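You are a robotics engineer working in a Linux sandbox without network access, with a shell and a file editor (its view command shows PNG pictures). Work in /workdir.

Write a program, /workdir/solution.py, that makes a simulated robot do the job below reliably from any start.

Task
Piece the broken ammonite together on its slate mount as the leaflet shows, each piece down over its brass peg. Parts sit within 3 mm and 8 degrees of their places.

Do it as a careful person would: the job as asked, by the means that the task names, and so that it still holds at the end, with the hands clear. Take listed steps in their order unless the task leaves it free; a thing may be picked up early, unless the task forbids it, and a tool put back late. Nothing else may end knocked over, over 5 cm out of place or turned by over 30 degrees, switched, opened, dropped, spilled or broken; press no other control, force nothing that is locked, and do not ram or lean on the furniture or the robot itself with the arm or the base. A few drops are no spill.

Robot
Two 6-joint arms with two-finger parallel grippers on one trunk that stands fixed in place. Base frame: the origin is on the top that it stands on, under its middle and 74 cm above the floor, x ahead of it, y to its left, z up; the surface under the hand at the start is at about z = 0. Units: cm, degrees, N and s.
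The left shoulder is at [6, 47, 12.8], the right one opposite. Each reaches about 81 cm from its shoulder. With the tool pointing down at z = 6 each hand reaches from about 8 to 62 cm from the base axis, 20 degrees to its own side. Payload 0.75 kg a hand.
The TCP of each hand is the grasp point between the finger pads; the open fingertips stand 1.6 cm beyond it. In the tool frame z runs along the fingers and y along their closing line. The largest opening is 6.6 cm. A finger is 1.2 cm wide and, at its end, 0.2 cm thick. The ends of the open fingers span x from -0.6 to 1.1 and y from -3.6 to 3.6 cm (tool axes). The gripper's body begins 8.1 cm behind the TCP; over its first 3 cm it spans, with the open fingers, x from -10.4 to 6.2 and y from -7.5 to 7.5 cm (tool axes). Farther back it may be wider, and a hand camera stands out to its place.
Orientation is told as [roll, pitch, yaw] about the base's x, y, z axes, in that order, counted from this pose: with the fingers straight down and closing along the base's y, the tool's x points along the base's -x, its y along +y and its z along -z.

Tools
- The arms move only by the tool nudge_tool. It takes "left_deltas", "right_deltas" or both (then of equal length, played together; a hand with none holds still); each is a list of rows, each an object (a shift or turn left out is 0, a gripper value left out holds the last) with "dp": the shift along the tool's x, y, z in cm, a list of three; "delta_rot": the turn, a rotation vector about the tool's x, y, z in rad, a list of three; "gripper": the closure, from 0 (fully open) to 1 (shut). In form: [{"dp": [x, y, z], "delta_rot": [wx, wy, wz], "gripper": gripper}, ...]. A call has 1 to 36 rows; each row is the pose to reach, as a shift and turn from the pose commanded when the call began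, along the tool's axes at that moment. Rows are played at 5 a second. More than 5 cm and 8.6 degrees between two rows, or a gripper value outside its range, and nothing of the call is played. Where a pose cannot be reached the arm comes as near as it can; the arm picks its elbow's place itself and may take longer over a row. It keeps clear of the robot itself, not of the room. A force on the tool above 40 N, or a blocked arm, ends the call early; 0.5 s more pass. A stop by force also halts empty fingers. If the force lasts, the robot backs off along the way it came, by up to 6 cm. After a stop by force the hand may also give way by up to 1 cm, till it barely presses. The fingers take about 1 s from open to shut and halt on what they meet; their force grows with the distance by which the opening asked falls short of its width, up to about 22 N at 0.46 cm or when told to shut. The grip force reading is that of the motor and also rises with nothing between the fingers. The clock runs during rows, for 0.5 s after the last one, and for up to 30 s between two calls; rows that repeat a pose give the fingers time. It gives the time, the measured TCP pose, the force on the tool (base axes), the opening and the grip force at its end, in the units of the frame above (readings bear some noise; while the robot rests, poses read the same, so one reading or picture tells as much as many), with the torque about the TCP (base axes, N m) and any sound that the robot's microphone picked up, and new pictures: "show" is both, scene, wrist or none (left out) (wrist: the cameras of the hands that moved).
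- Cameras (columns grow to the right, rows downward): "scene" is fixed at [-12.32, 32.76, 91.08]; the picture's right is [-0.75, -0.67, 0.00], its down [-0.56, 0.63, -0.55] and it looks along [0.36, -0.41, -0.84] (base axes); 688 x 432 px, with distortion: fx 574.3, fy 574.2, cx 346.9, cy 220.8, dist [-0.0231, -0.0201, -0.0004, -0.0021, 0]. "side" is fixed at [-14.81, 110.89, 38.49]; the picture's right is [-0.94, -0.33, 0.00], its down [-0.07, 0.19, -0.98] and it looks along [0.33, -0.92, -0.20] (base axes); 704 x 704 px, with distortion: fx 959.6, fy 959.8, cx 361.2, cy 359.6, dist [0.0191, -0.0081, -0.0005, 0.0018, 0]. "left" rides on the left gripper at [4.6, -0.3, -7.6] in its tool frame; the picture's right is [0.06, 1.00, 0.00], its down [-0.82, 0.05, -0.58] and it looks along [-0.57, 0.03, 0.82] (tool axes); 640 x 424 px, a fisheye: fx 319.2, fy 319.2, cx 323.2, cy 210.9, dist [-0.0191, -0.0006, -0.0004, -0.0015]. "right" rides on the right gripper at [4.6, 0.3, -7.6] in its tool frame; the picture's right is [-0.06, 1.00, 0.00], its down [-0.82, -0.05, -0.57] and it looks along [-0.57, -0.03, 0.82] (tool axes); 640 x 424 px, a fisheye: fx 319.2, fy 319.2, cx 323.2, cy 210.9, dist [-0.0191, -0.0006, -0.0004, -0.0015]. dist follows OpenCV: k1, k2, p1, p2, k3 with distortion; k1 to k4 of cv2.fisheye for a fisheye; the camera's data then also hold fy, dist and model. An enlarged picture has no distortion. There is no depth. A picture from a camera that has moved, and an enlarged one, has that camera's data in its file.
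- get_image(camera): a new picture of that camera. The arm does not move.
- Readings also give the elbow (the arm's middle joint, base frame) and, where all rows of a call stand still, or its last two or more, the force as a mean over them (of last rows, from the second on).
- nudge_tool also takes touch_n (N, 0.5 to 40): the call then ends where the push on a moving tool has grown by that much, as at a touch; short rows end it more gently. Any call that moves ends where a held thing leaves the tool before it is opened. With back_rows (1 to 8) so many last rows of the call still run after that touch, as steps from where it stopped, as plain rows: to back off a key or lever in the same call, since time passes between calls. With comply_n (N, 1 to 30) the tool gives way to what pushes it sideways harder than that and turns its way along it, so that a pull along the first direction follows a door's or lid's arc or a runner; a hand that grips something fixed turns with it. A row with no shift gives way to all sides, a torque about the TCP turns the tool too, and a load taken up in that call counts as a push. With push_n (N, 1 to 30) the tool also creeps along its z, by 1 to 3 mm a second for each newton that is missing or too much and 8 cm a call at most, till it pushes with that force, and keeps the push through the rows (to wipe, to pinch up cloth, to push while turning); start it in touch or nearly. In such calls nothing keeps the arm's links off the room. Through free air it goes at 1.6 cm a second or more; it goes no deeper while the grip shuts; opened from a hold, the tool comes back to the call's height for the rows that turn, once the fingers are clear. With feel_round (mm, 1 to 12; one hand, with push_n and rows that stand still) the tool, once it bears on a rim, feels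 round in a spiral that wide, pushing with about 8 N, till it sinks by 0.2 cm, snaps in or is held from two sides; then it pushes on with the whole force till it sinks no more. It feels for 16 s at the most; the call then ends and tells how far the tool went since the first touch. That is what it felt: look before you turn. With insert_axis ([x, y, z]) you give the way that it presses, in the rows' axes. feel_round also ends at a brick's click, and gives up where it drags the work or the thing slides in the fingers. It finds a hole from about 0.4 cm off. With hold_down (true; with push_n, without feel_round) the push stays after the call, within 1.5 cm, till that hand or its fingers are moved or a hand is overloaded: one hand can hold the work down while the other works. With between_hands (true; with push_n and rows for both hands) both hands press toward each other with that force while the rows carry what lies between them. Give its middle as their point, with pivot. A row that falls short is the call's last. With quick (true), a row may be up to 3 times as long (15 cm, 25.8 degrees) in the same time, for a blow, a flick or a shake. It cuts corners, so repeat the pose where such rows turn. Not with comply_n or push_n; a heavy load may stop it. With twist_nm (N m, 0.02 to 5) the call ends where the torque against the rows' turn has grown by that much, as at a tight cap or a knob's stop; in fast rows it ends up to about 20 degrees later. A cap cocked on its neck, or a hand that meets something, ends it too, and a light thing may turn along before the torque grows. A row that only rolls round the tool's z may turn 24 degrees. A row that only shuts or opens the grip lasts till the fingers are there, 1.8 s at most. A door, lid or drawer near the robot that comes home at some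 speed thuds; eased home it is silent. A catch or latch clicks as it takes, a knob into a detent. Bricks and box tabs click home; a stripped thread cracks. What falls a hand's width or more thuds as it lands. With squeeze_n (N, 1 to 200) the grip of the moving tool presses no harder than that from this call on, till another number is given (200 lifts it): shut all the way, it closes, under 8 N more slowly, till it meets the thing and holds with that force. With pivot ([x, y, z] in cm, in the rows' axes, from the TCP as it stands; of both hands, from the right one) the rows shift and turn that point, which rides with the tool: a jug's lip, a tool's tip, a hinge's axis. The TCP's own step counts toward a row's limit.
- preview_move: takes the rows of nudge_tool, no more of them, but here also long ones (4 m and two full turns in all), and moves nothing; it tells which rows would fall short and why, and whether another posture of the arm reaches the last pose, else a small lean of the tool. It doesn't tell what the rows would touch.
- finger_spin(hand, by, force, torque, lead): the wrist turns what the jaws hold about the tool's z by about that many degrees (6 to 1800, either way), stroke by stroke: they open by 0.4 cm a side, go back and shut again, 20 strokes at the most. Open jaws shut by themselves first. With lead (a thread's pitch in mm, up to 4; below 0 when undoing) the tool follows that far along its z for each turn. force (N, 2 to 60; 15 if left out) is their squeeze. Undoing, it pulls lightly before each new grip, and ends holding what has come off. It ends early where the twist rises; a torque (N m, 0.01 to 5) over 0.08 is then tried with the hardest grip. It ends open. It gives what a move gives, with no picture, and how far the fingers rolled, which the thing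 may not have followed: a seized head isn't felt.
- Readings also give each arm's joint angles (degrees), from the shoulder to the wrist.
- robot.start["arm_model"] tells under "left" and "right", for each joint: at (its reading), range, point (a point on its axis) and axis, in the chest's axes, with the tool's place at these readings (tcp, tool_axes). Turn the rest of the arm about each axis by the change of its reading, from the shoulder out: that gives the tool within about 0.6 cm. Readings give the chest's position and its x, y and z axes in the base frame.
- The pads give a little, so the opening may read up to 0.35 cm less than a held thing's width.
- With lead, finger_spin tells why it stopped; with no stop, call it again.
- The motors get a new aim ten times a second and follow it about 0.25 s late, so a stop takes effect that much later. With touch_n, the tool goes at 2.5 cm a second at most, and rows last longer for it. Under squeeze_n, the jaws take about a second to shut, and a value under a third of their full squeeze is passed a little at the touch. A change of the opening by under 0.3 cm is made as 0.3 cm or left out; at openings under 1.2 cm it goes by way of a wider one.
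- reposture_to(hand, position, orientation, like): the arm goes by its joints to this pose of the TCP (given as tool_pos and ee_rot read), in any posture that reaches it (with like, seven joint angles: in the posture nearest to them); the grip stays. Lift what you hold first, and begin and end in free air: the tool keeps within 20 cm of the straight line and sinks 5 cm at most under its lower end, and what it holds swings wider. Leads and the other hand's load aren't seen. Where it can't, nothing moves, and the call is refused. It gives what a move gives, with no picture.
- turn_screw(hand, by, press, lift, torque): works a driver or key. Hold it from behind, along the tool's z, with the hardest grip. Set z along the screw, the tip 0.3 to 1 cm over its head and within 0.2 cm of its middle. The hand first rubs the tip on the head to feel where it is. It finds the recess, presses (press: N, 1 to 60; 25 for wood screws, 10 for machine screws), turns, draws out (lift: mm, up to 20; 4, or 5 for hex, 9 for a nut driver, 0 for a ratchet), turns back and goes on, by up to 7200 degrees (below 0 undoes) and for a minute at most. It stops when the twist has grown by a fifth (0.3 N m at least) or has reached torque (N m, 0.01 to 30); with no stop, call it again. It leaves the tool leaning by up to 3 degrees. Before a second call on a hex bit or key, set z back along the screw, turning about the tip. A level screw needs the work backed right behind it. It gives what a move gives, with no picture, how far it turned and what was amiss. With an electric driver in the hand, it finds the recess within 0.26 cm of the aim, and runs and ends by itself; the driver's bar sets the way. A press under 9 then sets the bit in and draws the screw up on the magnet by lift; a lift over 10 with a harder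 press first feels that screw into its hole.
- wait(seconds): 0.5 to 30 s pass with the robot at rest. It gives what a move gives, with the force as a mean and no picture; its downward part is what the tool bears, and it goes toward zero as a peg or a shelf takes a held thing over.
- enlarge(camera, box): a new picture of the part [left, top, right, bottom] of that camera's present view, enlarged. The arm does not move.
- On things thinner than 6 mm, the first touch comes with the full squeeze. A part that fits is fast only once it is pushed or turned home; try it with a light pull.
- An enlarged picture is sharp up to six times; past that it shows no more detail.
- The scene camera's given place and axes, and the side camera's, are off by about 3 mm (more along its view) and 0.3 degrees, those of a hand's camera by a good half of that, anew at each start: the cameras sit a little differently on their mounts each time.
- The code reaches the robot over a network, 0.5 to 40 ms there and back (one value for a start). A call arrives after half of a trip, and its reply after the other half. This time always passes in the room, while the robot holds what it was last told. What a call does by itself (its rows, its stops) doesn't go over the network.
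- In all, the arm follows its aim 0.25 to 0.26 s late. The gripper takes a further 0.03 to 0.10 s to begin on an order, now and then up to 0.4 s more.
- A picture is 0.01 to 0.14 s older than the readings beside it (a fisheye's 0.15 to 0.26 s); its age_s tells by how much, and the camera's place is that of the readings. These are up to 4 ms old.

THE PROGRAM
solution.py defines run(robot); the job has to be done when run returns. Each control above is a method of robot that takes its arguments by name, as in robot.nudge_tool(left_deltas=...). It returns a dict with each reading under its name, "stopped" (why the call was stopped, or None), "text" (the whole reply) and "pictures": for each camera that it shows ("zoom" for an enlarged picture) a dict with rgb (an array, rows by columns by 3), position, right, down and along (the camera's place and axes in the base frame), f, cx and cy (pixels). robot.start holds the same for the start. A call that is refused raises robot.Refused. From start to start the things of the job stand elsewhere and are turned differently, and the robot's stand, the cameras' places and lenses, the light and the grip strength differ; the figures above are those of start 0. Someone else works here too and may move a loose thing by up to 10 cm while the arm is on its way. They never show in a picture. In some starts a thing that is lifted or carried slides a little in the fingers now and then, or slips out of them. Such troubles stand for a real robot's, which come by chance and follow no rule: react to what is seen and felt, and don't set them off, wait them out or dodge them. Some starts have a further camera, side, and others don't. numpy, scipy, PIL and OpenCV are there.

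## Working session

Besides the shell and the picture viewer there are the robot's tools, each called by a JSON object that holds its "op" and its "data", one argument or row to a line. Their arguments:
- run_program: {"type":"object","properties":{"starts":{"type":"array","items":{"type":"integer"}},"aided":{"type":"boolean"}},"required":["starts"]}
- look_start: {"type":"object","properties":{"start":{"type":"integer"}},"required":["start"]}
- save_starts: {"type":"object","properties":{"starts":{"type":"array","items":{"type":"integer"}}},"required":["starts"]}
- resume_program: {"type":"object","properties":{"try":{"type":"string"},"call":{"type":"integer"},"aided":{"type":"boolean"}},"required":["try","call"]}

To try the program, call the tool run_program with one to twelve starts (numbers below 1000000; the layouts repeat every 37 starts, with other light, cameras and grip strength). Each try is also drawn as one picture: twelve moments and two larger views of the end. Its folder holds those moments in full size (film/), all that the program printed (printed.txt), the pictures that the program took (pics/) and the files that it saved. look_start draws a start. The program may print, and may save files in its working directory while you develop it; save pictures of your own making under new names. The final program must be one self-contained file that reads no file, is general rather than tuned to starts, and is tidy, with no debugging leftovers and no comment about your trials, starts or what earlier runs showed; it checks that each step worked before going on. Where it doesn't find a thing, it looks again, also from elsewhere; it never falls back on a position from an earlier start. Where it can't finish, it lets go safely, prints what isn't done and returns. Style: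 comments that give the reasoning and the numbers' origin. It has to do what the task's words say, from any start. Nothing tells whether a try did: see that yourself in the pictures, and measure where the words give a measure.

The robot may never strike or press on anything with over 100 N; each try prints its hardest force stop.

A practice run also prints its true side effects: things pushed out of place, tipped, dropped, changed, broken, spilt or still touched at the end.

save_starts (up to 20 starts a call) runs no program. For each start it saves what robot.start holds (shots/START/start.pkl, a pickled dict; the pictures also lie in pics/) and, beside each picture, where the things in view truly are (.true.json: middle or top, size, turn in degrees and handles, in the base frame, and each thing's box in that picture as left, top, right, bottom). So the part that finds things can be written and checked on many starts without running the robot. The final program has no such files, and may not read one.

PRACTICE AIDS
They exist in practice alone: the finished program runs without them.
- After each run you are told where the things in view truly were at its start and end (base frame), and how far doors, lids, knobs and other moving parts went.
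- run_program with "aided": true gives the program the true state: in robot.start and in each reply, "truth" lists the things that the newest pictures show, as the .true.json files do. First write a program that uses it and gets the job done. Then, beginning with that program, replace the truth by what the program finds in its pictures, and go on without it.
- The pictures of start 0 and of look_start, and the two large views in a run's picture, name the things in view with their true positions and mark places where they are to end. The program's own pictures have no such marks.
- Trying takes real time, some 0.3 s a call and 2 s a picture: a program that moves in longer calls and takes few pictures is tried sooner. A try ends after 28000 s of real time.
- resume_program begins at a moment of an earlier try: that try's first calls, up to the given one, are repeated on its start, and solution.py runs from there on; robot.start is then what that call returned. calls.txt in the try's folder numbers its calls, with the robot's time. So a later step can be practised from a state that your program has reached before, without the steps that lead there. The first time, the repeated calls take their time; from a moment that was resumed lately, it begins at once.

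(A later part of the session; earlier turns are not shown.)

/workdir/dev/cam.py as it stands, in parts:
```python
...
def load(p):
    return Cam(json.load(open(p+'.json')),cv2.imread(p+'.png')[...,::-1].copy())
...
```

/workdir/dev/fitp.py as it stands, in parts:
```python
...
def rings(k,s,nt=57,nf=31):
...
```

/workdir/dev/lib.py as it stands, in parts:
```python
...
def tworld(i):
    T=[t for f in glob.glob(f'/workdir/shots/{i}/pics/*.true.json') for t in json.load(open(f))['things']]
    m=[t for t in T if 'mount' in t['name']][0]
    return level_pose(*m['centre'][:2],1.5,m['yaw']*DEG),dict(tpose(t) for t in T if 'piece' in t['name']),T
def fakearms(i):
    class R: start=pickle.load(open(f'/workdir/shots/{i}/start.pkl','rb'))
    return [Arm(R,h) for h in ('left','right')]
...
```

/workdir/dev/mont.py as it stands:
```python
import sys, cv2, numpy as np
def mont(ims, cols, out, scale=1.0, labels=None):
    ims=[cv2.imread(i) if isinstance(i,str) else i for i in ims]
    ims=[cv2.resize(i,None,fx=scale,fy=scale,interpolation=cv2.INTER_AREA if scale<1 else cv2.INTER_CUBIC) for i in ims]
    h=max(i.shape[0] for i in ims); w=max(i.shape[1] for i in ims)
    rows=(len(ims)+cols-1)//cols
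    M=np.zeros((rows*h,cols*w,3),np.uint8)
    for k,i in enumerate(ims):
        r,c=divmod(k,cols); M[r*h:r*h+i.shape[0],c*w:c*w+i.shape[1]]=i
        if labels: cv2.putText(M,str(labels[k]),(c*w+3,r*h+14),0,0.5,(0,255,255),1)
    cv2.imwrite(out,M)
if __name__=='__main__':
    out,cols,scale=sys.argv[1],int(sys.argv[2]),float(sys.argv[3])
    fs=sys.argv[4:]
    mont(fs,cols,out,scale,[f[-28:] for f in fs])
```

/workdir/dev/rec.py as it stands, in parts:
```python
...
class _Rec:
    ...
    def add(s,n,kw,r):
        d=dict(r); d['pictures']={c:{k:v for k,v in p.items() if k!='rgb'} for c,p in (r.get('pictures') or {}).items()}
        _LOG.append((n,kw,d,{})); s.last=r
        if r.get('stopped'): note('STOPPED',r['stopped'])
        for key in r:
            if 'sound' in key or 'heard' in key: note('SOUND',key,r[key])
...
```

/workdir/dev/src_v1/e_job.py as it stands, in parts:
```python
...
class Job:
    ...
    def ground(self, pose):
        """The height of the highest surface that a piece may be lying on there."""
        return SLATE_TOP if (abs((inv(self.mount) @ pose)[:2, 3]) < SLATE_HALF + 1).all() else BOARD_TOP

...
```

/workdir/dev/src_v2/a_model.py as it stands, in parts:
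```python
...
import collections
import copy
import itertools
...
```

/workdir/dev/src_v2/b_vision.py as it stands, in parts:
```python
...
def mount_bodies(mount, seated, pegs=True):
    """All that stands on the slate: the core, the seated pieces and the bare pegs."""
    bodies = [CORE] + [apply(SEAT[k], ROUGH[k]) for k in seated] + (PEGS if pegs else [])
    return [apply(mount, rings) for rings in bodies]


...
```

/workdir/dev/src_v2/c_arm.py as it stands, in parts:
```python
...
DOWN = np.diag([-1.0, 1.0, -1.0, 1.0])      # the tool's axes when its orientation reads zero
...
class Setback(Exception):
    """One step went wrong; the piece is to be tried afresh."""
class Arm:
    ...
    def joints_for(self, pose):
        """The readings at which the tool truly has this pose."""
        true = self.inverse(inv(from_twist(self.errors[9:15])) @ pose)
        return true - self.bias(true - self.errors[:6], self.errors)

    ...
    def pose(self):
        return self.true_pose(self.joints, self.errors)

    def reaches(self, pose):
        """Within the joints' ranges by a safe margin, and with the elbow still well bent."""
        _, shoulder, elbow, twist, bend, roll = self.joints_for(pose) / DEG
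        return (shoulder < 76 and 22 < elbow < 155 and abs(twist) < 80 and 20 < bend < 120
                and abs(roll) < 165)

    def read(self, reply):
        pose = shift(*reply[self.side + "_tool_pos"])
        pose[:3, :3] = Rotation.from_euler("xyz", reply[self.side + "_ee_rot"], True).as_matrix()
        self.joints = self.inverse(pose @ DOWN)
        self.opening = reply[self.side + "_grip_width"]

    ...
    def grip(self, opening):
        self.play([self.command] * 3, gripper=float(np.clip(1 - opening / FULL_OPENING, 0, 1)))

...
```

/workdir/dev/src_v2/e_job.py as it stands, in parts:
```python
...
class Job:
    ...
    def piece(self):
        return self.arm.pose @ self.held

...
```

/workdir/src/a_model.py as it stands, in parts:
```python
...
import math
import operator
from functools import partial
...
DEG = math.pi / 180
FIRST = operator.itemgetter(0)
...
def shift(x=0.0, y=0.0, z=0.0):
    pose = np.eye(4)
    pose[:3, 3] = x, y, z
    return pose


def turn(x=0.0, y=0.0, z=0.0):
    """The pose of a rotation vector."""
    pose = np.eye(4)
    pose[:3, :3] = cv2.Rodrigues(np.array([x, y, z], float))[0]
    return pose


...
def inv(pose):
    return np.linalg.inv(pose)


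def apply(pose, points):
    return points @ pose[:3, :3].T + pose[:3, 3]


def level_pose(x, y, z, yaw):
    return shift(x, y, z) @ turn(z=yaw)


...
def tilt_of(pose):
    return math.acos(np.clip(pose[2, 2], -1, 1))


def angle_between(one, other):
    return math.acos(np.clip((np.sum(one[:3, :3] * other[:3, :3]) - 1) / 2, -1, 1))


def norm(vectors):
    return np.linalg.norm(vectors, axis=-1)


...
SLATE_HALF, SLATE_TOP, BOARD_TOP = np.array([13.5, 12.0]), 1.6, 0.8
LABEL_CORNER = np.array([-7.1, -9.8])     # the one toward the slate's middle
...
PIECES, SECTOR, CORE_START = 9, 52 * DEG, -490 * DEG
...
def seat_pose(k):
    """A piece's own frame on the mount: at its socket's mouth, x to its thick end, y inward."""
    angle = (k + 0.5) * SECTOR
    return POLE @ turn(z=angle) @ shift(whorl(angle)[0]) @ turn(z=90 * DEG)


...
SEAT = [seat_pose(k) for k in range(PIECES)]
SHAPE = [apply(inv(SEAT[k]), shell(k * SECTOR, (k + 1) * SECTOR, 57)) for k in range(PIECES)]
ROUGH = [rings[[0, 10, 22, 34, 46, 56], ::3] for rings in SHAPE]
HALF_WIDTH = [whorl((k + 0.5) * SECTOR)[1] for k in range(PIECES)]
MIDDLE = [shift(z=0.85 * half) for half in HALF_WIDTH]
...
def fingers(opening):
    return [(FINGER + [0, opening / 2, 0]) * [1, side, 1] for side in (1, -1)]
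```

View /workdir/dev/v/a.png

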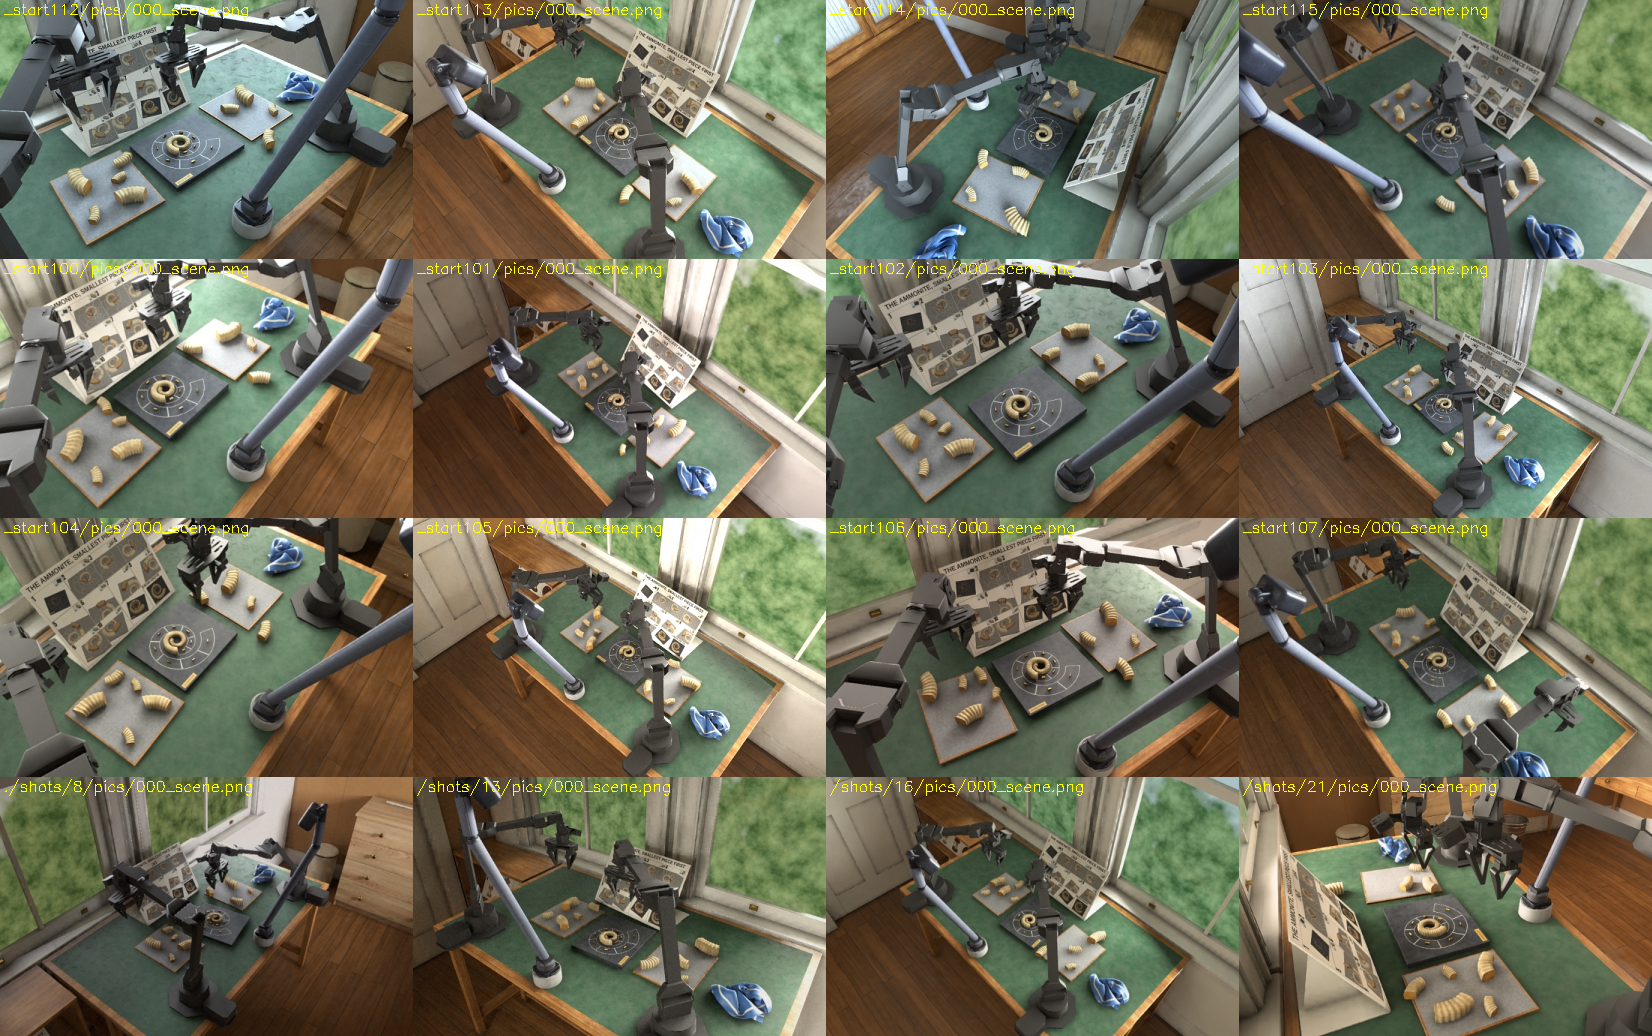

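```bash
cd /workdir; mkdir -p dev/src_v2 && cp src/*.py dev/src_v2/
cat > src/d_plan.py <<'E'


# ------------------------------------------------------------------------------------ planning

CARRY_HEIGHT = 6.8      # of a carried piece's underside: 1.5 cm over the tallest thing in its way
SKEW = -math.atan(math.log(2.1) / (2 * math.pi))    # the centre line runs outward by this angle
PAD = shift(0.2, 0, 0.9)                            # the spot of the pads that is to bear
EASY_LEAN = 33 * DEG    # leaning this much, the tool can swing all round within the wrist's range
# The gripper's body, from the robot's data sheet: the fingers' rail and, across it, the housing.
# The last points are the corners of the wrist.
BODY = np.array([(x, y, -8.1) for x in np.linspace(-10.4, 6.2, 15)
                 for y in np.linspace(-7.5, 7.5, 13) if abs(x) < 4 or abs(y) < 4]
                + [(x, y, -20) for x in (-4, 4) for y in (-4, 4)])
# The faces that a piece can be set down on.  Of its ends, the thin one makes the steadier foot.
LYING = [turn(x=roll * DEG) @ turn(z=-SKEW) for roll in (0, 90, 180, 270)]
STANDING = turn(y=-90 * DEG) @ turn(z=SECTOR / 2)

# The tool's pose is given in the piece's frame.  With no place, the piece goes to its seat.
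Step = collections.namedtuple("Step", "arm tool opening place", defaults=(None, None))
NO_WAY = math.inf, None


def ways_to_pinch(k, arms):
    """Across the piece's width or its height, at or near its middle, and from all round.  A small
    piece is taken less deep, which keeps the fingertips 0.5 cm above the ground."""
    options = []
    for along, side, pitch, flip in itertools.product((0, -0.18, 0.18), (0, 90),
                                                      range(-180, 180, 6), (0, 180)):
        tool = (inv(SEAT[k]) @ seat_pose(k + along) @ MIDDLE[k] @ turn(z=SKEW) @ turn(x=side * DEG)
                @ turn(y=pitch * DEG) @ turn(z=flip * DEG)
                @ shift(z=max(1.2 - MIDDLE[k][2, 3], 0)) @ DOWN @ inv(PAD))
        options += [(6 * abs(along), Step(arm, tool)) for arm in arms]
    return options


def lean_of(tool):
    return math.pi - tilt_of(tool)


def lowest(k, pose):
    return apply(pose, SHAPE[k][::4])[..., 2].min()


def raised(pose, height):
    return shift(z=max(height - pose[2, 3], 0)) @ pose


def overhang(tool):
    """How far out the foot of the leaflet has to be for the gripper's body to clear it.  The
    leaflet stands behind the work and leans back by 0.73 cm for each cm of height."""
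    x, _, z = apply(tool, BODY).T
    return (x - 0.7 * z).max()


def far_edge(mount):
    return mount[0, 3] + abs(mount[0, :2]) @ SLATE_HALF


def cheapest(options):
    return min(options, key=FIRST, default=NO_WAY)


def weighed(options, cost_of):
    """The options with a further cost added, without those that it rules out."""
    options = ((cost + cost_of(step), step) for cost, step in options)
    return [option for option in options if option[0] < math.inf]


class Planner:
    """Chooses the next step that brings piece k nearer to its seat.

    Options are (cost, Step).  Costs are points: 1 is a little awkward, 7 means touching something.
    """

    def __init__(self, mount, seated, loose, k):
        self.mount, self.to_mount, self.k, self.lying = mount, inv(mount), k, loose[k]
        bodies = [apply(pose, SHAPE[j][::2]) for j, pose in loose.items() if j != k]
        bodies += [apply(mount @ SEAT[j], SHAPE[j][::2]) for j in seated] + mount_bodies(mount, ())
        points = np.vstack([rings.reshape(-1, 3) for rings in bodies])
        self.obstacles, self.footprints = cKDTree(points), cKDTree(points[:, :2])

    def clearance(self, points):
        """The distance from these points to the slate and to what stands about, up to 2 cm."""
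        local = apply(self.to_mount, points)
        to_slate = np.maximum((abs(local[..., :2]) - SLATE_HALF).max(-1), local[..., 2] + 0.3)
        to_things = self.obstacles.query(points, distance_upper_bound=2)[0]
        return min(to_slate.min(), to_things.min(), 2)

    def room(self, pose):
        """How much free slate there is around the piece.  Fingers may be out beyond the slate's
        edge or over its label, so these count as 1.3 cm farther off."""
        outline = apply(pose, ROUGH[self.k][:, ::2].reshape(-1, 3))
        local = apply(self.to_mount, outline)[:, :2]
        to_step = min((SLATE_HALF - abs(local)).min(), (local - LABEL_CORNER).max(1).min())
        return min(self.footprints.query(outline[:, :2])[0].min(), to_step + 1.3)

    def leaning(self, piece, step):
        """The cost of the tool's lean at a piece; its body has to stay above the piece's ground."""
        tool = piece @ step.tool
        if apply(tool, BODY)[:, 2].min() < lowest(self.k, piece) + 0.6:
            return math.inf
        return (lean_of(tool) / (25 * DEG)) ** 2

    def crowding(self, piece, step):
        """The cost of leaning and stretching, and of the gripper's body coming near things, the
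        leaflet or the robot's trunk."""
        tool, cost = piece @ step.tool, self.leaning(piece, step)
        lifted = shift(z=CARRY_HEIGHT - lowest(self.k, piece)) @ tool
        if not (cost < math.inf and step.arm.reaches(tool) and step.arm.reaches(lifted)):
            return math.inf
        body = apply(tool, BODY)
        clearance = min(self.clearance(body), body[:, 2].min() - BOARD_TOP)
        if clearance < 0.6:
            return math.inf
        open_table = max(far_edge(self.mount), apply(piece, ROUGH[self.k])[..., 0].max())
        stretch = 35 - step.arm.joints_for(tool)[2] / DEG
        return (cost + 4 * max(0, 1.8 - clearance) + max(0, overhang(tool) - open_table)
                + 2 * max(0, 7 - norm(body[:, :2]).min()) + 0.1 * max(0, stretch))

    def pinching(self, step):
        """The cost of the open fingers coming near other things, or near the piece itself."""
        wedges = np.array([np.linspace(rings[0], rings[1], 14) for rings in fingers(step.opening)])
        clearance = self.clearance(apply(self.lying @ step.tool, wedges))
        return 12 * max(0, 0.6 - clearance) + 0.8 * (2 * HALF_WIDTH[self.k] + 2 - step.opening)

    @staticmethod
    def repeating(failed, step):
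        """The cost of a grip much like one that has just failed."""
        return sum(3 for other in failed if angle_between(other.tool, step.tool) < 20 * DEG
                   and norm(other.tool[:3, 3] - step.tool[:3, 3]) < 0.5)

    def by_way_of_slate(self, best, picks, attitude, onward, detour):
        """The better of `best` and setting the piece down on the slate in this attitude, with one
        of the `picks`, where one of the `onward` grips can take it up again."""
        picks = weighed(picks, partial(self.leaning, attitude))
        least = cheapest(picks)[0] + cheapest(weighed(onward, partial(self.leaning, attitude)))[0]
        if least + detour >= best[0]:
            return best
        picks = weighed(picks, lambda step: -self.leaning(attitude, step))
        onward = [option for option in onward if self.leaning(attitude, option[1]) < math.inf]
        attitude = attitude @ inv(MIDDLE[self.k])
        attitude = shift(z=-lowest(self.k, attitude)) @ attitude
        places = [self.mount @ level_pose(x, y, 0, yaw * DEG) @ attitude for x, y, yaw in
                  itertools.product(range(-11, 12, 2), range(-10, 11, 2), range(0, 360, 30))]
        for room, place in sorted(zip(map(self.room, places), places), key=FIRST, reverse=True):
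            if room < 1.0 or least + detour >= best[0]:
                break
            cost, step = cheapest(weighed(picks, partial(self.crowding, place)))
            if cost + detour < best[0]:
                cost += detour + cheapest(weighed(onward, partial(self.crowding, place)))[0]
                best = cheapest([best, (cost, step._replace(place=place))])
            detour += 0.03      # later places are tighter, and the search has to end
        return best

    def plan(self, arms, failed):
        """Each arm reaches only part of the mount.  So a piece may have to be laid on the slate
        first, to be taken from there by the other hand or with another grip.

        One grip can turn a piece by a quarter at the most.  So one that has fallen over is stood
        on its end first and laid upright from there; if it lies too tight for that, it is moved
        to the open slate as it is.
        """
        grips, seat = ways_to_pinch(self.k, arms), self.mount @ SEAT[self.k]
        picks = []
        for cost, step in weighed(grips, partial(self.crowding, self.lying)):
            cost += self.repeating(failed, step)
            picks.append(cheapest(weighed([(cost, step._replace(opening=2 * HALF_WIDTH[self.k] + gap))
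                                           for gap in (2.0, 1.3, 0.8)], self.pinching)))

        def seating(step):
            return self.crowding(seat, step) if lean_of(step.tool) < EASY_LEAN else math.inf

        best, onward = cheapest(weighed(picks, seating)), weighed(grips, seating)
        as_it_is = max(LYING, key=lambda attitude: attitude[2, :3] @ self.lying[2, :3])
        for attitude, detour in ((LYING[0], 4), (STANDING, 8), (as_it_is, 20)):
            best = self.by_way_of_slate(best, picks, attitude, onward, detour)
            onward = weighed(grips, partial(self.leaning, attitude))
        self.cost = best[0]  #DEV
        if best[0] == math.inf:
            raise Setback("no hand can take it from where it lies to its seat")
        return best[1]
E
sed -i 's/^import copy$//; s/^import operator$/import operator\nfrom functools import partial/' src/a_model.py; sed -i '/^import collections$/{n;d}' src/a_model.py; head -20 src/a_model.py; cat dev/t12.py; tail -c 100 src/c_arm.py | od -c | tail -3
```

```text
"""Piece the broken ammonite together on its slate mount, smallest piece first (as the leaflet says).

A socket finds its peg only from about 2 mm off, while the arms' readings are wrong by millimetres
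and degrees.  So the white outlines on the mount serve as a calibration target for both arms, and
each piece is steered by the hand's camera, which sees the held piece and the outlines at once.

Units are cm and radians.  Poses are 4 x 4 matrices, in the base frame unless named otherwise.
"""
import collections
import itertools
import math
import operator
from functools import partial

import cv2
import numpy as np
from scipy.ndimage import gaussian_filter1d
from scipy.optimize import least_squares
from scipy.spatial import cKDTree
from scipy.spatial.transform import Rotation
from lib import *
for i in range(37):
    arms=fakearms(i); M,loose,T=tworld(i); M[2,3]=SLATE_TOP; o=[]; t=time.time(); seated=set()
    for k in range(9):
        if k not in loose: o.append('?'); seated.add(k); continue
        s=''
        for n in range(3):
            try: st=Planner(arms,M,seated,loose,k,[]).plan()
            except Setback as e: s+='XXX'; break
            s+=st.arm.side[0]+'%d'%round(180-tilt_of(st.tool)/DEG)
            if st.action=='seat': break
            loose[k]=st.place; s+='>'
        o.append(s); seated.add(k); del loose[k]
    print(i,*o,round(time.time()-t))
0000120   e   s   u   l   t   .   x   [   2   ]   )   ,       w   o   r
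0000140   s   t  \n  \n
0000144
```

```bash
cd /workdir; python - <<'E'
p='src/d_plan.py'; s=open(p).read()
a=s.index("        picks = weighed(picks, partial(self.leaning, attitude))"); b=s.index("        attitude = attitude @ inv(MIDDLE")
s=s[:a]+'''        leaning = partial(self.leaning, attitude)
        least = cheapest(weighed(picks, leaning))[0] + cheapest(weighed(onward, leaning))[0]
        if least + detour >= best[0]:
            return best
        picks, onward = ([option for option in options if leaning(option[1]) < math.inf]
                         for options in (picks, onward))
'''+s[b:]
open(p,'w').write(s.lstrip('\n').join(['\n','']))
E
cat > dev/t12.py <<'E'
from lib import *
rng=np.random.default_rng(1); tumble=len(sys.argv)>3
for i in range(int(sys.argv[1]),int(sys.argv[2])):
    arms=fakearms(i); M,loose,T=tworld(i); M[2,3]=SLATE_TOP; o=[]; t=time.time(); seated=set()
    for k in range(9):
        if k not in loose: o.append('?'); seated.add(k); continue
        s=''
        if tumble:
            r=rng.integers(1,4); s='%d:'%r; z=lowest(k,loose[k]); P=loose[k]@LYING[r]@inv(MIDDLE[k]); loose[k]=shift(z=z-lowest(k,P))@P
        for n in range(5):
            pl=Planner(M,seated,loose,k)
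            try: st=pl.plan(arms,[])
            except Setback as e: s+='XXX'; break
            s+=st.arm.side[0]+'%d/%d(%d)'%(round(lean_of(loose[k]@st.tool)/DEG),round(lean_of((M if st.place is None else st.place)@st.tool)/DEG),pl.cost)
            if st.place is None: break
            loose[k]=st.place; s+='>'
        o.append(s); seated.add(k); del loose[k]
    print(i,*o,round(time.time()-t),flush=True)
E
cd dev; export OMP_NUM_THREADS=1; (timeout 500 python t12.py 0 8 > v/o1.txt 2>&1 &) ; timeout 500 python t12.py 0 4 t; cat v/o1.txt
```

```text
0 2:l0/0(30)>r36/56(24)>r40/54(12)>r0/0(0) 2:l36/59(25)>r1/1(15)>r51/42(12)>r0/0(0) 3:r36/35(19)>r40/54(11)>r0/0(0) 3:l36/35(19)>r56/36(11)>r0/0(0) 1:r0/0(30)>r42/67(27)>r40/54(11)>r0/0(0) 1:r57/53(26)>r40/54(13)>r12/12(1) 3:l36/35(19)>r62/30(7) 3:l36/35(19)>r51/42(10)>r0/0(0) 1:r0/0(29)>r42/67(26)>r45/48(10)>r0/0(0) 12
1 1:XXX 3:l24/47(20)>r40/54(11)>r0/0(0) 2:r48/45(23)>r56/36(11)>r0/0(0) 1:l6/6(33)>r39/71(28)>r40/54(11)>r0/0(0) 3:r36/35(19)>r56/36(11)>r0/0(0) 1:r39/71(28)>r40/54(13)>r12/12(1) 2:l30/62(22)>r62/30(7) 2:l36/56(22)>r51/42(10)>r0/0(0) 2:r36/56(22)>r45/48(10)>r0/0(0) 9
2 1:XXX 1:XXX 3:r36/35(19)>l51/42(13)>r0/0(0) 3:l36/35(19)>r40/54(11)>r0/0(0) 3:r36/35(19)>r45/48(11)>r0/0(0) 2:r48/45(22)>r45/48(12)>l18/18(1) 3:l36/35(19)>r62/30(7) 1:l6/6(31)>r42/67(25)>r45/48(11)>r0/0(0) 2:r42/51(21)>r62/30(7) 8
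3 3:r36/35(19)>r40/54(11)>r0/0(0) 1:XXX 1:XXX 1:l6/6(33)>r39/71(29)>r40/54(11)>r0/0(0) 2:r0/0(26)>r36/56(22)>r45/48(11)>r6/6(0) 3:r36/35(19)>r45/48(13)>l24/24(1) 1:l6/6(31)>r42/67(25)>r40/54(11)>r6/6(0) 2:l36/56(22)>r51/42(10)>r0/0(0) 2:r42/51(23)>r40/54(11)>r0/0(0) 10
0 l0/0(0) l6/6(0) r0/0(0) l0/0(5)>r0/0(0) r0/0(0) r12/12(1) l0/0(0) l0/0(0) r0/0(0) 3
1 l0/0(0) l6/6(0) r0/0(0) l0/0(5)>r0/0(0) r0/0(0) r12/12(1) l0/0(0) l0/0(0) r0/0(0) 3
2 l0/0(0) l6/6(0) r0/0(0) l0/0(5)>r0/0(0) r0/0(0) r0/0(5)>l0/0(0) l0/0(0) l0/0(0) r0/0(0) 4
3 l0/0(0) l6/6(0) r0/0(0) l0/0(5)>r0/0(0) r6/6(0) r0/0(5)>l0/0(0) l0/0(0) l0/0(0) r0/0(0) 4
4 l0/0(0) l0/0(0) r0/0(0) l0/0(0) r24/24(2) l24/24(2) l0/0(0) l0/0(0) r0/0(0) 2
5 l0/0(0) l24/24(2) r0/0(0) l12/12(4)>r0/0(0) r12/12(0) r0/0(4)>l12/12(0) l0/0(0) l0/0(0) r0/0(0) 3
6 l0/0(0) l0/0(0) r0/0(0) l12/12(1) r6/6(0) r0/0(4)>l12/12(0) l0/0(0) l0/0(0) r0/0(0) 3
7 l0/0(0) l6/6(0) r0/0(0) l0/0(5)>r0/0(0) r0/0(0) r12/12(1) l0/0(0) l0/0(0) r0/0(0) 3
```

```bash
cd /workdir/dev; cat t18.py | head -30; cat > t21.py <<'E'
from lib import *
for k in (0,4,8):
    R=SHAPE[k]; c=[];w=[]
    for r in R:
        u=r[-1]-r[0]; u/=norm(u); P=np.c_[(r-r[0])@u,r[:,2]].astype(np.float32); m=cv2.moments(P)
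        p=r[0]+u*m['m10']/m['m00']; p[2]=m['m01']/m['m00']; c.append(p); w.append(m['m00'])
    c=np.array(c); w=np.array(w)*norm(np.gradient(c,axis=0)); com=(c*w[:,None]).sum(0)/w.sum()
    V=R.reshape(-1,3)-com
    h=[min(-apply(turn(y=p*DEG)@turn(x=r*DEG)@turn(z=-SKEW),V)[:,2].min() for p in range(-20,21)) for r in range(0,360,10)]
    print(k,com,np.array(h)/HALF_WIDTH[k])
E
python t21.py; python -c "
import pickle
x=pickle.load(open('t18.pkl','rb')); print(type(x),len(x),x[0] if isinstance(x,list) else list(x.items())[0])"
```

```text
from lib import *
from multiprocessing import Pool
cv2.setNumThreads(1)
def one(d):
    log,files=runviews(d); J=fakejob(d); out=[]; D=tagged(log,'drop')
    for n in range(0,len(D)-2,3):
        t0=time.time(); k,at=D[n][1]['k'],D[n][1]['at']; V=[getview(log,files,i) for i,_ in D[n:n+3]]
        T=truth_at(log,D[n+2][0]); W=J.mount@inv(T.pop('mount')); t=T[k][1]
        for v in V: v.hide([apply(J.mount,CORE)],2)
        G=[(v,p) for v in V for _,p in spot_pieces(v,[k],UPRIGHT,at[:2,3],14)]
        m,p=locate(V,k,G); m0=m
        if m<.85:
            G=[(v,p) for v in V for _,p in spot_pieces(v,[k],TUMBLED,at[:2,3],14)]
            m,p=max((m,p),locate(V,k,G),key=FIRST)
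        e=norm(centre(k,p)-apply(W,np.array(t['centre']))); ok=e<1 and abs(tilt_of(p)/DEG-t['tilt'])<10
        print(d,D[n][0],k,'tilt',t['tilt'],round(tilt_of(p)/DEG),'err %.2f m0 %.2f m %.2f'%(e,m0,m),len(G),'t',round(time.time()-t0),'' if ok else 'WRONG',flush=True)
        out.append((d,[i for i,_ in D[n:n+3]],k,p,m,ok,apply(W,np.array(t['centre']))))
    return out
if __name__=='__main__':
    D=sorted(os.path.basename(x) for x in glob.glob('../runs/009*'))
    with Pool(2) as P: R=sum(P.map(one,D,1),[])
    pickle.dump(R,open('t18.pkl','wb'))
0 [0.11 0.13 0.95] [0.9  1.05 1.18 1.27 1.31 1.32 1.31 1.27 1.22 1.18 1.21 1.24 1.26 1.26 1.24 1.2  1.14 1.07 1.01 1.06 1.14 1.2  1.23 1.27 1.26 1.24 1.2  1.17 1.22 1.27 1.31 1.31 1.31 1.26 1.17 1.05]
4 [0.17 0.2  1.32] [0.9  1.06 1.18 1.27 1.32 1.33 1.32 1.28 1.24 1.19 1.22 1.25 1.27 1.27 1.25 1.21 1.14 1.08 1.01 1.07 1.15 1.22 1.25 1.29 1.28 1.26 1.24 1.2  1.24 1.29 1.33 1.34 1.33 1.27 1.18 1.06]
8 [0.27 0.3  1.88] [0.9  1.06 1.19 1.28 1.33 1.34 1.33 1.29 1.25 1.2  1.23 1.26 1.28 1.28 1.26 1.21 1.15 1.08 1.01 1.07 1.16 1.23 1.27 1.3  1.31 1.28 1.26 1.22 1.27 1.31 1.35 1.36 1.34 1.29 1.19 1.06]
<class 'list'> 53 ('009_start100', [61, 63, 65], 1, array([[ 5.84730524e-01, -8.10182306e-01,  4.11684910e-02,
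         2.54303480e+01],
       [-8.10689784e-01, -5.85437534e-01, -6.70584008e-03,
        -5.57299331e+00],
       [ 2.95345328e-02, -2.94537657e-02, -9.99129715e-01,
         3.75372577e+00],
       [ 0.00000000e+00,  0.00000000e+00,  0.00000000e+00,
         1.00000000e+00]]), np.float64(0.9902912621359223), True, array([25.23028868, -5.81126015,  2.6       ]))
```

```bash
cd /workdir/dev; python -c "
import pickle,numpy as np
x=pickle.load(open('t18.pkl','rb'))
for r in x:
    p=r[3]
    if p is not None and p[2,2]<.85: print(r[0],r[2],'roll',round(np.degrees(np.arctan2(p[2,1],p[2,2]))),'pitch',round(np.degrees(np.arcsin(p[2,0]))),round(r[4],2),r[5])
"
```

```text
009_start100 1 roll -178 pitch 2 0.99 True
009_start100 5 roll 97 pitch 7 0.98 True
009_start101 5 roll 178 pitch 1 0.98 True
009_start101 2 roll -37 pitch -4 0.97 True
009_start102 3 roll 177 pitch 3 0.93 True
009_start103 3 roll 178 pitch 0 0.98 True
009_start103 0 roll 98 pitch 6 0.86 True
009_start103 5 roll -147 pitch -1 0.92 True
009_start103 4 roll -95 pitch -6 0.98 True
009_start104 1 roll 100 pitch 7 0.95 True
009_start104 4 roll -91 pitch -64 0.89 True
009_start104 5 roll 96 pitch 7 0.82 True
009_start105 1 roll -178 pitch 1 0.99 True
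009_start105 0 roll 170 pitch 4 0.98 True
009_start105 4 roll -172 pitch 2 0.92 True
009_start106 1 roll 34 pitch 5 0.95 True
009_start107 6 roll 100 pitch 6 0.96 True
009_start107 4 roll 100 pitch -4 0.91 True
009_start108 3 roll 107 pitch 7 0.97 True
009_start108 5 roll 134 pitch 7 0.94 True
009_start109 0 roll 170 pitch 2 0.96 True
009_start110 2 roll -175 pitch 1 0.98 True
009_start111 6 roll 42 pitch 4 0.91 True
009_start111 0 roll -106 pitch -21 0.63 False
```

```bash
cd /workdir; python - <<'E'
p='src/d_plan.py'; s=open(p).read()
a=s.index("# The faces that a piece can be set down on"); b=s.index("# The tool's pose is given in the piece's frame")
s=s[:a]+'''# How a piece can be set down.  Of its ends, the thin one makes the steadier foot.  Tipped sideways
# by less than 50 degrees it sinks on to its underside, and a hand can lean just enough for that.
FLAT, UPSIDE_DOWN, *TIPPED = [turn(x=roll * DEG) @ turn(z=-SKEW) for roll in (0, 180, 39, -39)]
STANDING = turn(y=-90 * DEG) @ turn(z=SECTOR / 2)

'''+s[b:]
a=s.index("    def by_way_of_slate"); b=s.index("    def plan(")
s=s[:a]+'''    def by_way_of_slate(self, best, picks, onward, detour, attitude, resting):
        """The better of `best` and a detour: with one of the `picks` the piece is set on the slate
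        in this attitude and comes to rest, and one of the `onward` grips takes it up again."""
        attitude, resting = (pose @ inv(MIDDLE[self.k]) for pose in (attitude, resting))
        attitude, resting = (shift(z=-lowest(self.k, pose)) @ pose for pose in (attitude, resting))
        picks = [option for option in picks if self.leaning(attitude, option[1]) < math.inf]
        if cheapest(picks)[0] + detour >= best[0]:
            return best
        onward = [option for option in onward if self.leaning(resting, option[1]) < math.inf]
        least = (cheapest(weighed(picks, partial(self.leaning, attitude)))[0]
                 + cheapest(weighed(onward, partial(self.leaning, resting)))[0])
        spots = [self.mount @ level_pose(x, y, 0, yaw * DEG) for x, y, yaw in
                 itertools.product(range(-11, 12, 2), range(-10, 11, 2), range(0, 360, 30))]
        rooms = [self.room(spot @ resting) for spot in spots]
        for room, spot in sorted(zip(rooms, spots), key=FIRST, reverse=True):
            if room < 1.0 or least + detour >= best[0]:
                break
            cost, step = cheapest(weighed(picks, partial(self.crowding, spot @ attitude)))
            if cost + detour < best[0]:
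                cost += detour + cheapest(weighed(onward, partial(self.crowding, spot @ resting)))[0]
                cost += self.touching(spot @ attitude @ step.tool, 2 * HALF_WIDTH[self.k] + 1.3)
                best = cheapest([best, (cost, step._replace(place=spot @ attitude))])
                detour += 0.05      # later spots are tighter, and the search has to end
        return best

'''+s[b:]
a=s.index("        One grip can turn"); b=s.index("        grips, seat =")
s=s[:a]+'''        One grip can turn a piece by a quarter at the most.  So one that has fallen on its side is
        set down tipped, and one that lies upside down is stood on its end first; where it lies
        too tight for that, it is moved to the open slate as it is.
        """
'''+s[b:]
a=s.index("        as_it_is = max"); b=s.index("        self.cost = best")
s=s[:a]+'''        for detour, attitudes, resting in ((4, [FLAT] + TIPPED, FLAT), (10, [STANDING], STANDING),
                                           (22, [UPSIDE_DOWN], UPSIDE_DOWN)):
            for attitude in attitudes:
                best = self.by_way_of_slate(best, picks, onward, detour, attitude, resting)
            onward = weighed(grips, partial(self.leaning, resting))
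'''+s[b:]
a=s.index("    def pinching"); b=s.index("    @staticmethod\n    def repeating")
s=s[:a]+'''    def touching(self, tool, opening):
        """The cost of the open fingers coming near other things or the side of the slate."""
        wedges = np.array([np.linspace(rings[0], rings[1], 14) for rings in fingers(opening)])
        return 12 * max(0, 0.6 - self.clearance(apply(tool, wedges)))

    def pinching(self, step):
        """The same where the piece lies, and that of their passing close by the piece itself."""
        narrowed = 2 * HALF_WIDTH[self.k] + 2 - step.opening
        return self.touching(self.lying @ step.tool, step.opening) + 0.8 * narrowed

'''+s[b:]
open(p,'w').write(s)
E
cd dev; sed -i 's/P=loose\[k\]@LYING\[r\]/P=loose[k]@turn(x=r*90*DEG)@FLAT/; s/loose\[k\]=st.place; s+/loose[k]=levelled(st.place,SLATE_TOP) if tilt_of(st.place)<.8 else st.place; s+/' t12.py; export OMP_NUM_THREADS=1; (timeout 500 python t12.py 0 19 t > v/o1.txt 2>&1 &) ; timeout 500 python t12.py 19 37 t > v/o2.txt; sleep 20; head -4 v/o1.txt; grep -c . v/o1.txt v/o2.txt;  grep -h XXX v/o1.txt v/o2.txt
```

```text
0 2:l0/0(30)>r36/56(25)>r40/54(14)>r0/0(0) 2:l36/59(27)>r56/36(11)>r0/0(0) 3:r0/51(16)>r0/0(0) 3:l0/51(15)>r0/0(0) 1:r0/51(18)>r0/0(0) 1:r0/51(18)>l0/0(0) 3:l0/51(12)>r0/0(0) 3:l0/51(11)>r0/0(0) 1:r0/51(15)>r0/0(0) 25
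1 1:l0/51(18)>l0/0(0) 3:l0/51(15)>r0/0(0) 2:r48/45(26)>r56/36(11)>r0/0(0) 1:l0/51(18)>r0/0(0) 3:r0/51(14)>r0/0(0) 1:r0/51(18)>l0/0(0) 2:l30/62(24)>r62/30(7) 2:l36/56(24)>r51/42(10)>r0/0(0) 2:r36/56(24)>r45/48(10)>r0/0(0) 26
2 1:l0/51(19)>l0/0(0) 1:l0/51(18)>r0/0(0) 3:r0/51(16)>r0/0(0) 3:l0/51(15)>r0/0(0) 3:r0/51(14)>r0/0(0) 2:r48/45(24)>r45/48(12)>l18/18(1) 3:l0/51(12)>r6/6(0) 1:l6/51(16)>r0/0(0) 2:r42/51(23)>r45/48(10)>r0/0(0) 30
3 3:l0/51(16)>r0/0(0) 1:l0/51(18)>r0/0(0) 1:r0/51(18)>r0/0(0) 1:l0/51(18)>r0/0(0) 2:r30/62(28)>r40/54(11)>r6/6(0) 3:r6/51(16)>l0/0(0) 1:l0/51(16)>l0/0(0) 2:l36/56(24)>r51/42(10)>r0/0(0) 2:r42/51(25)>l51/42(11)>r0/0(0) 27
v/o1.txt:18
v/o2.txt:18
```

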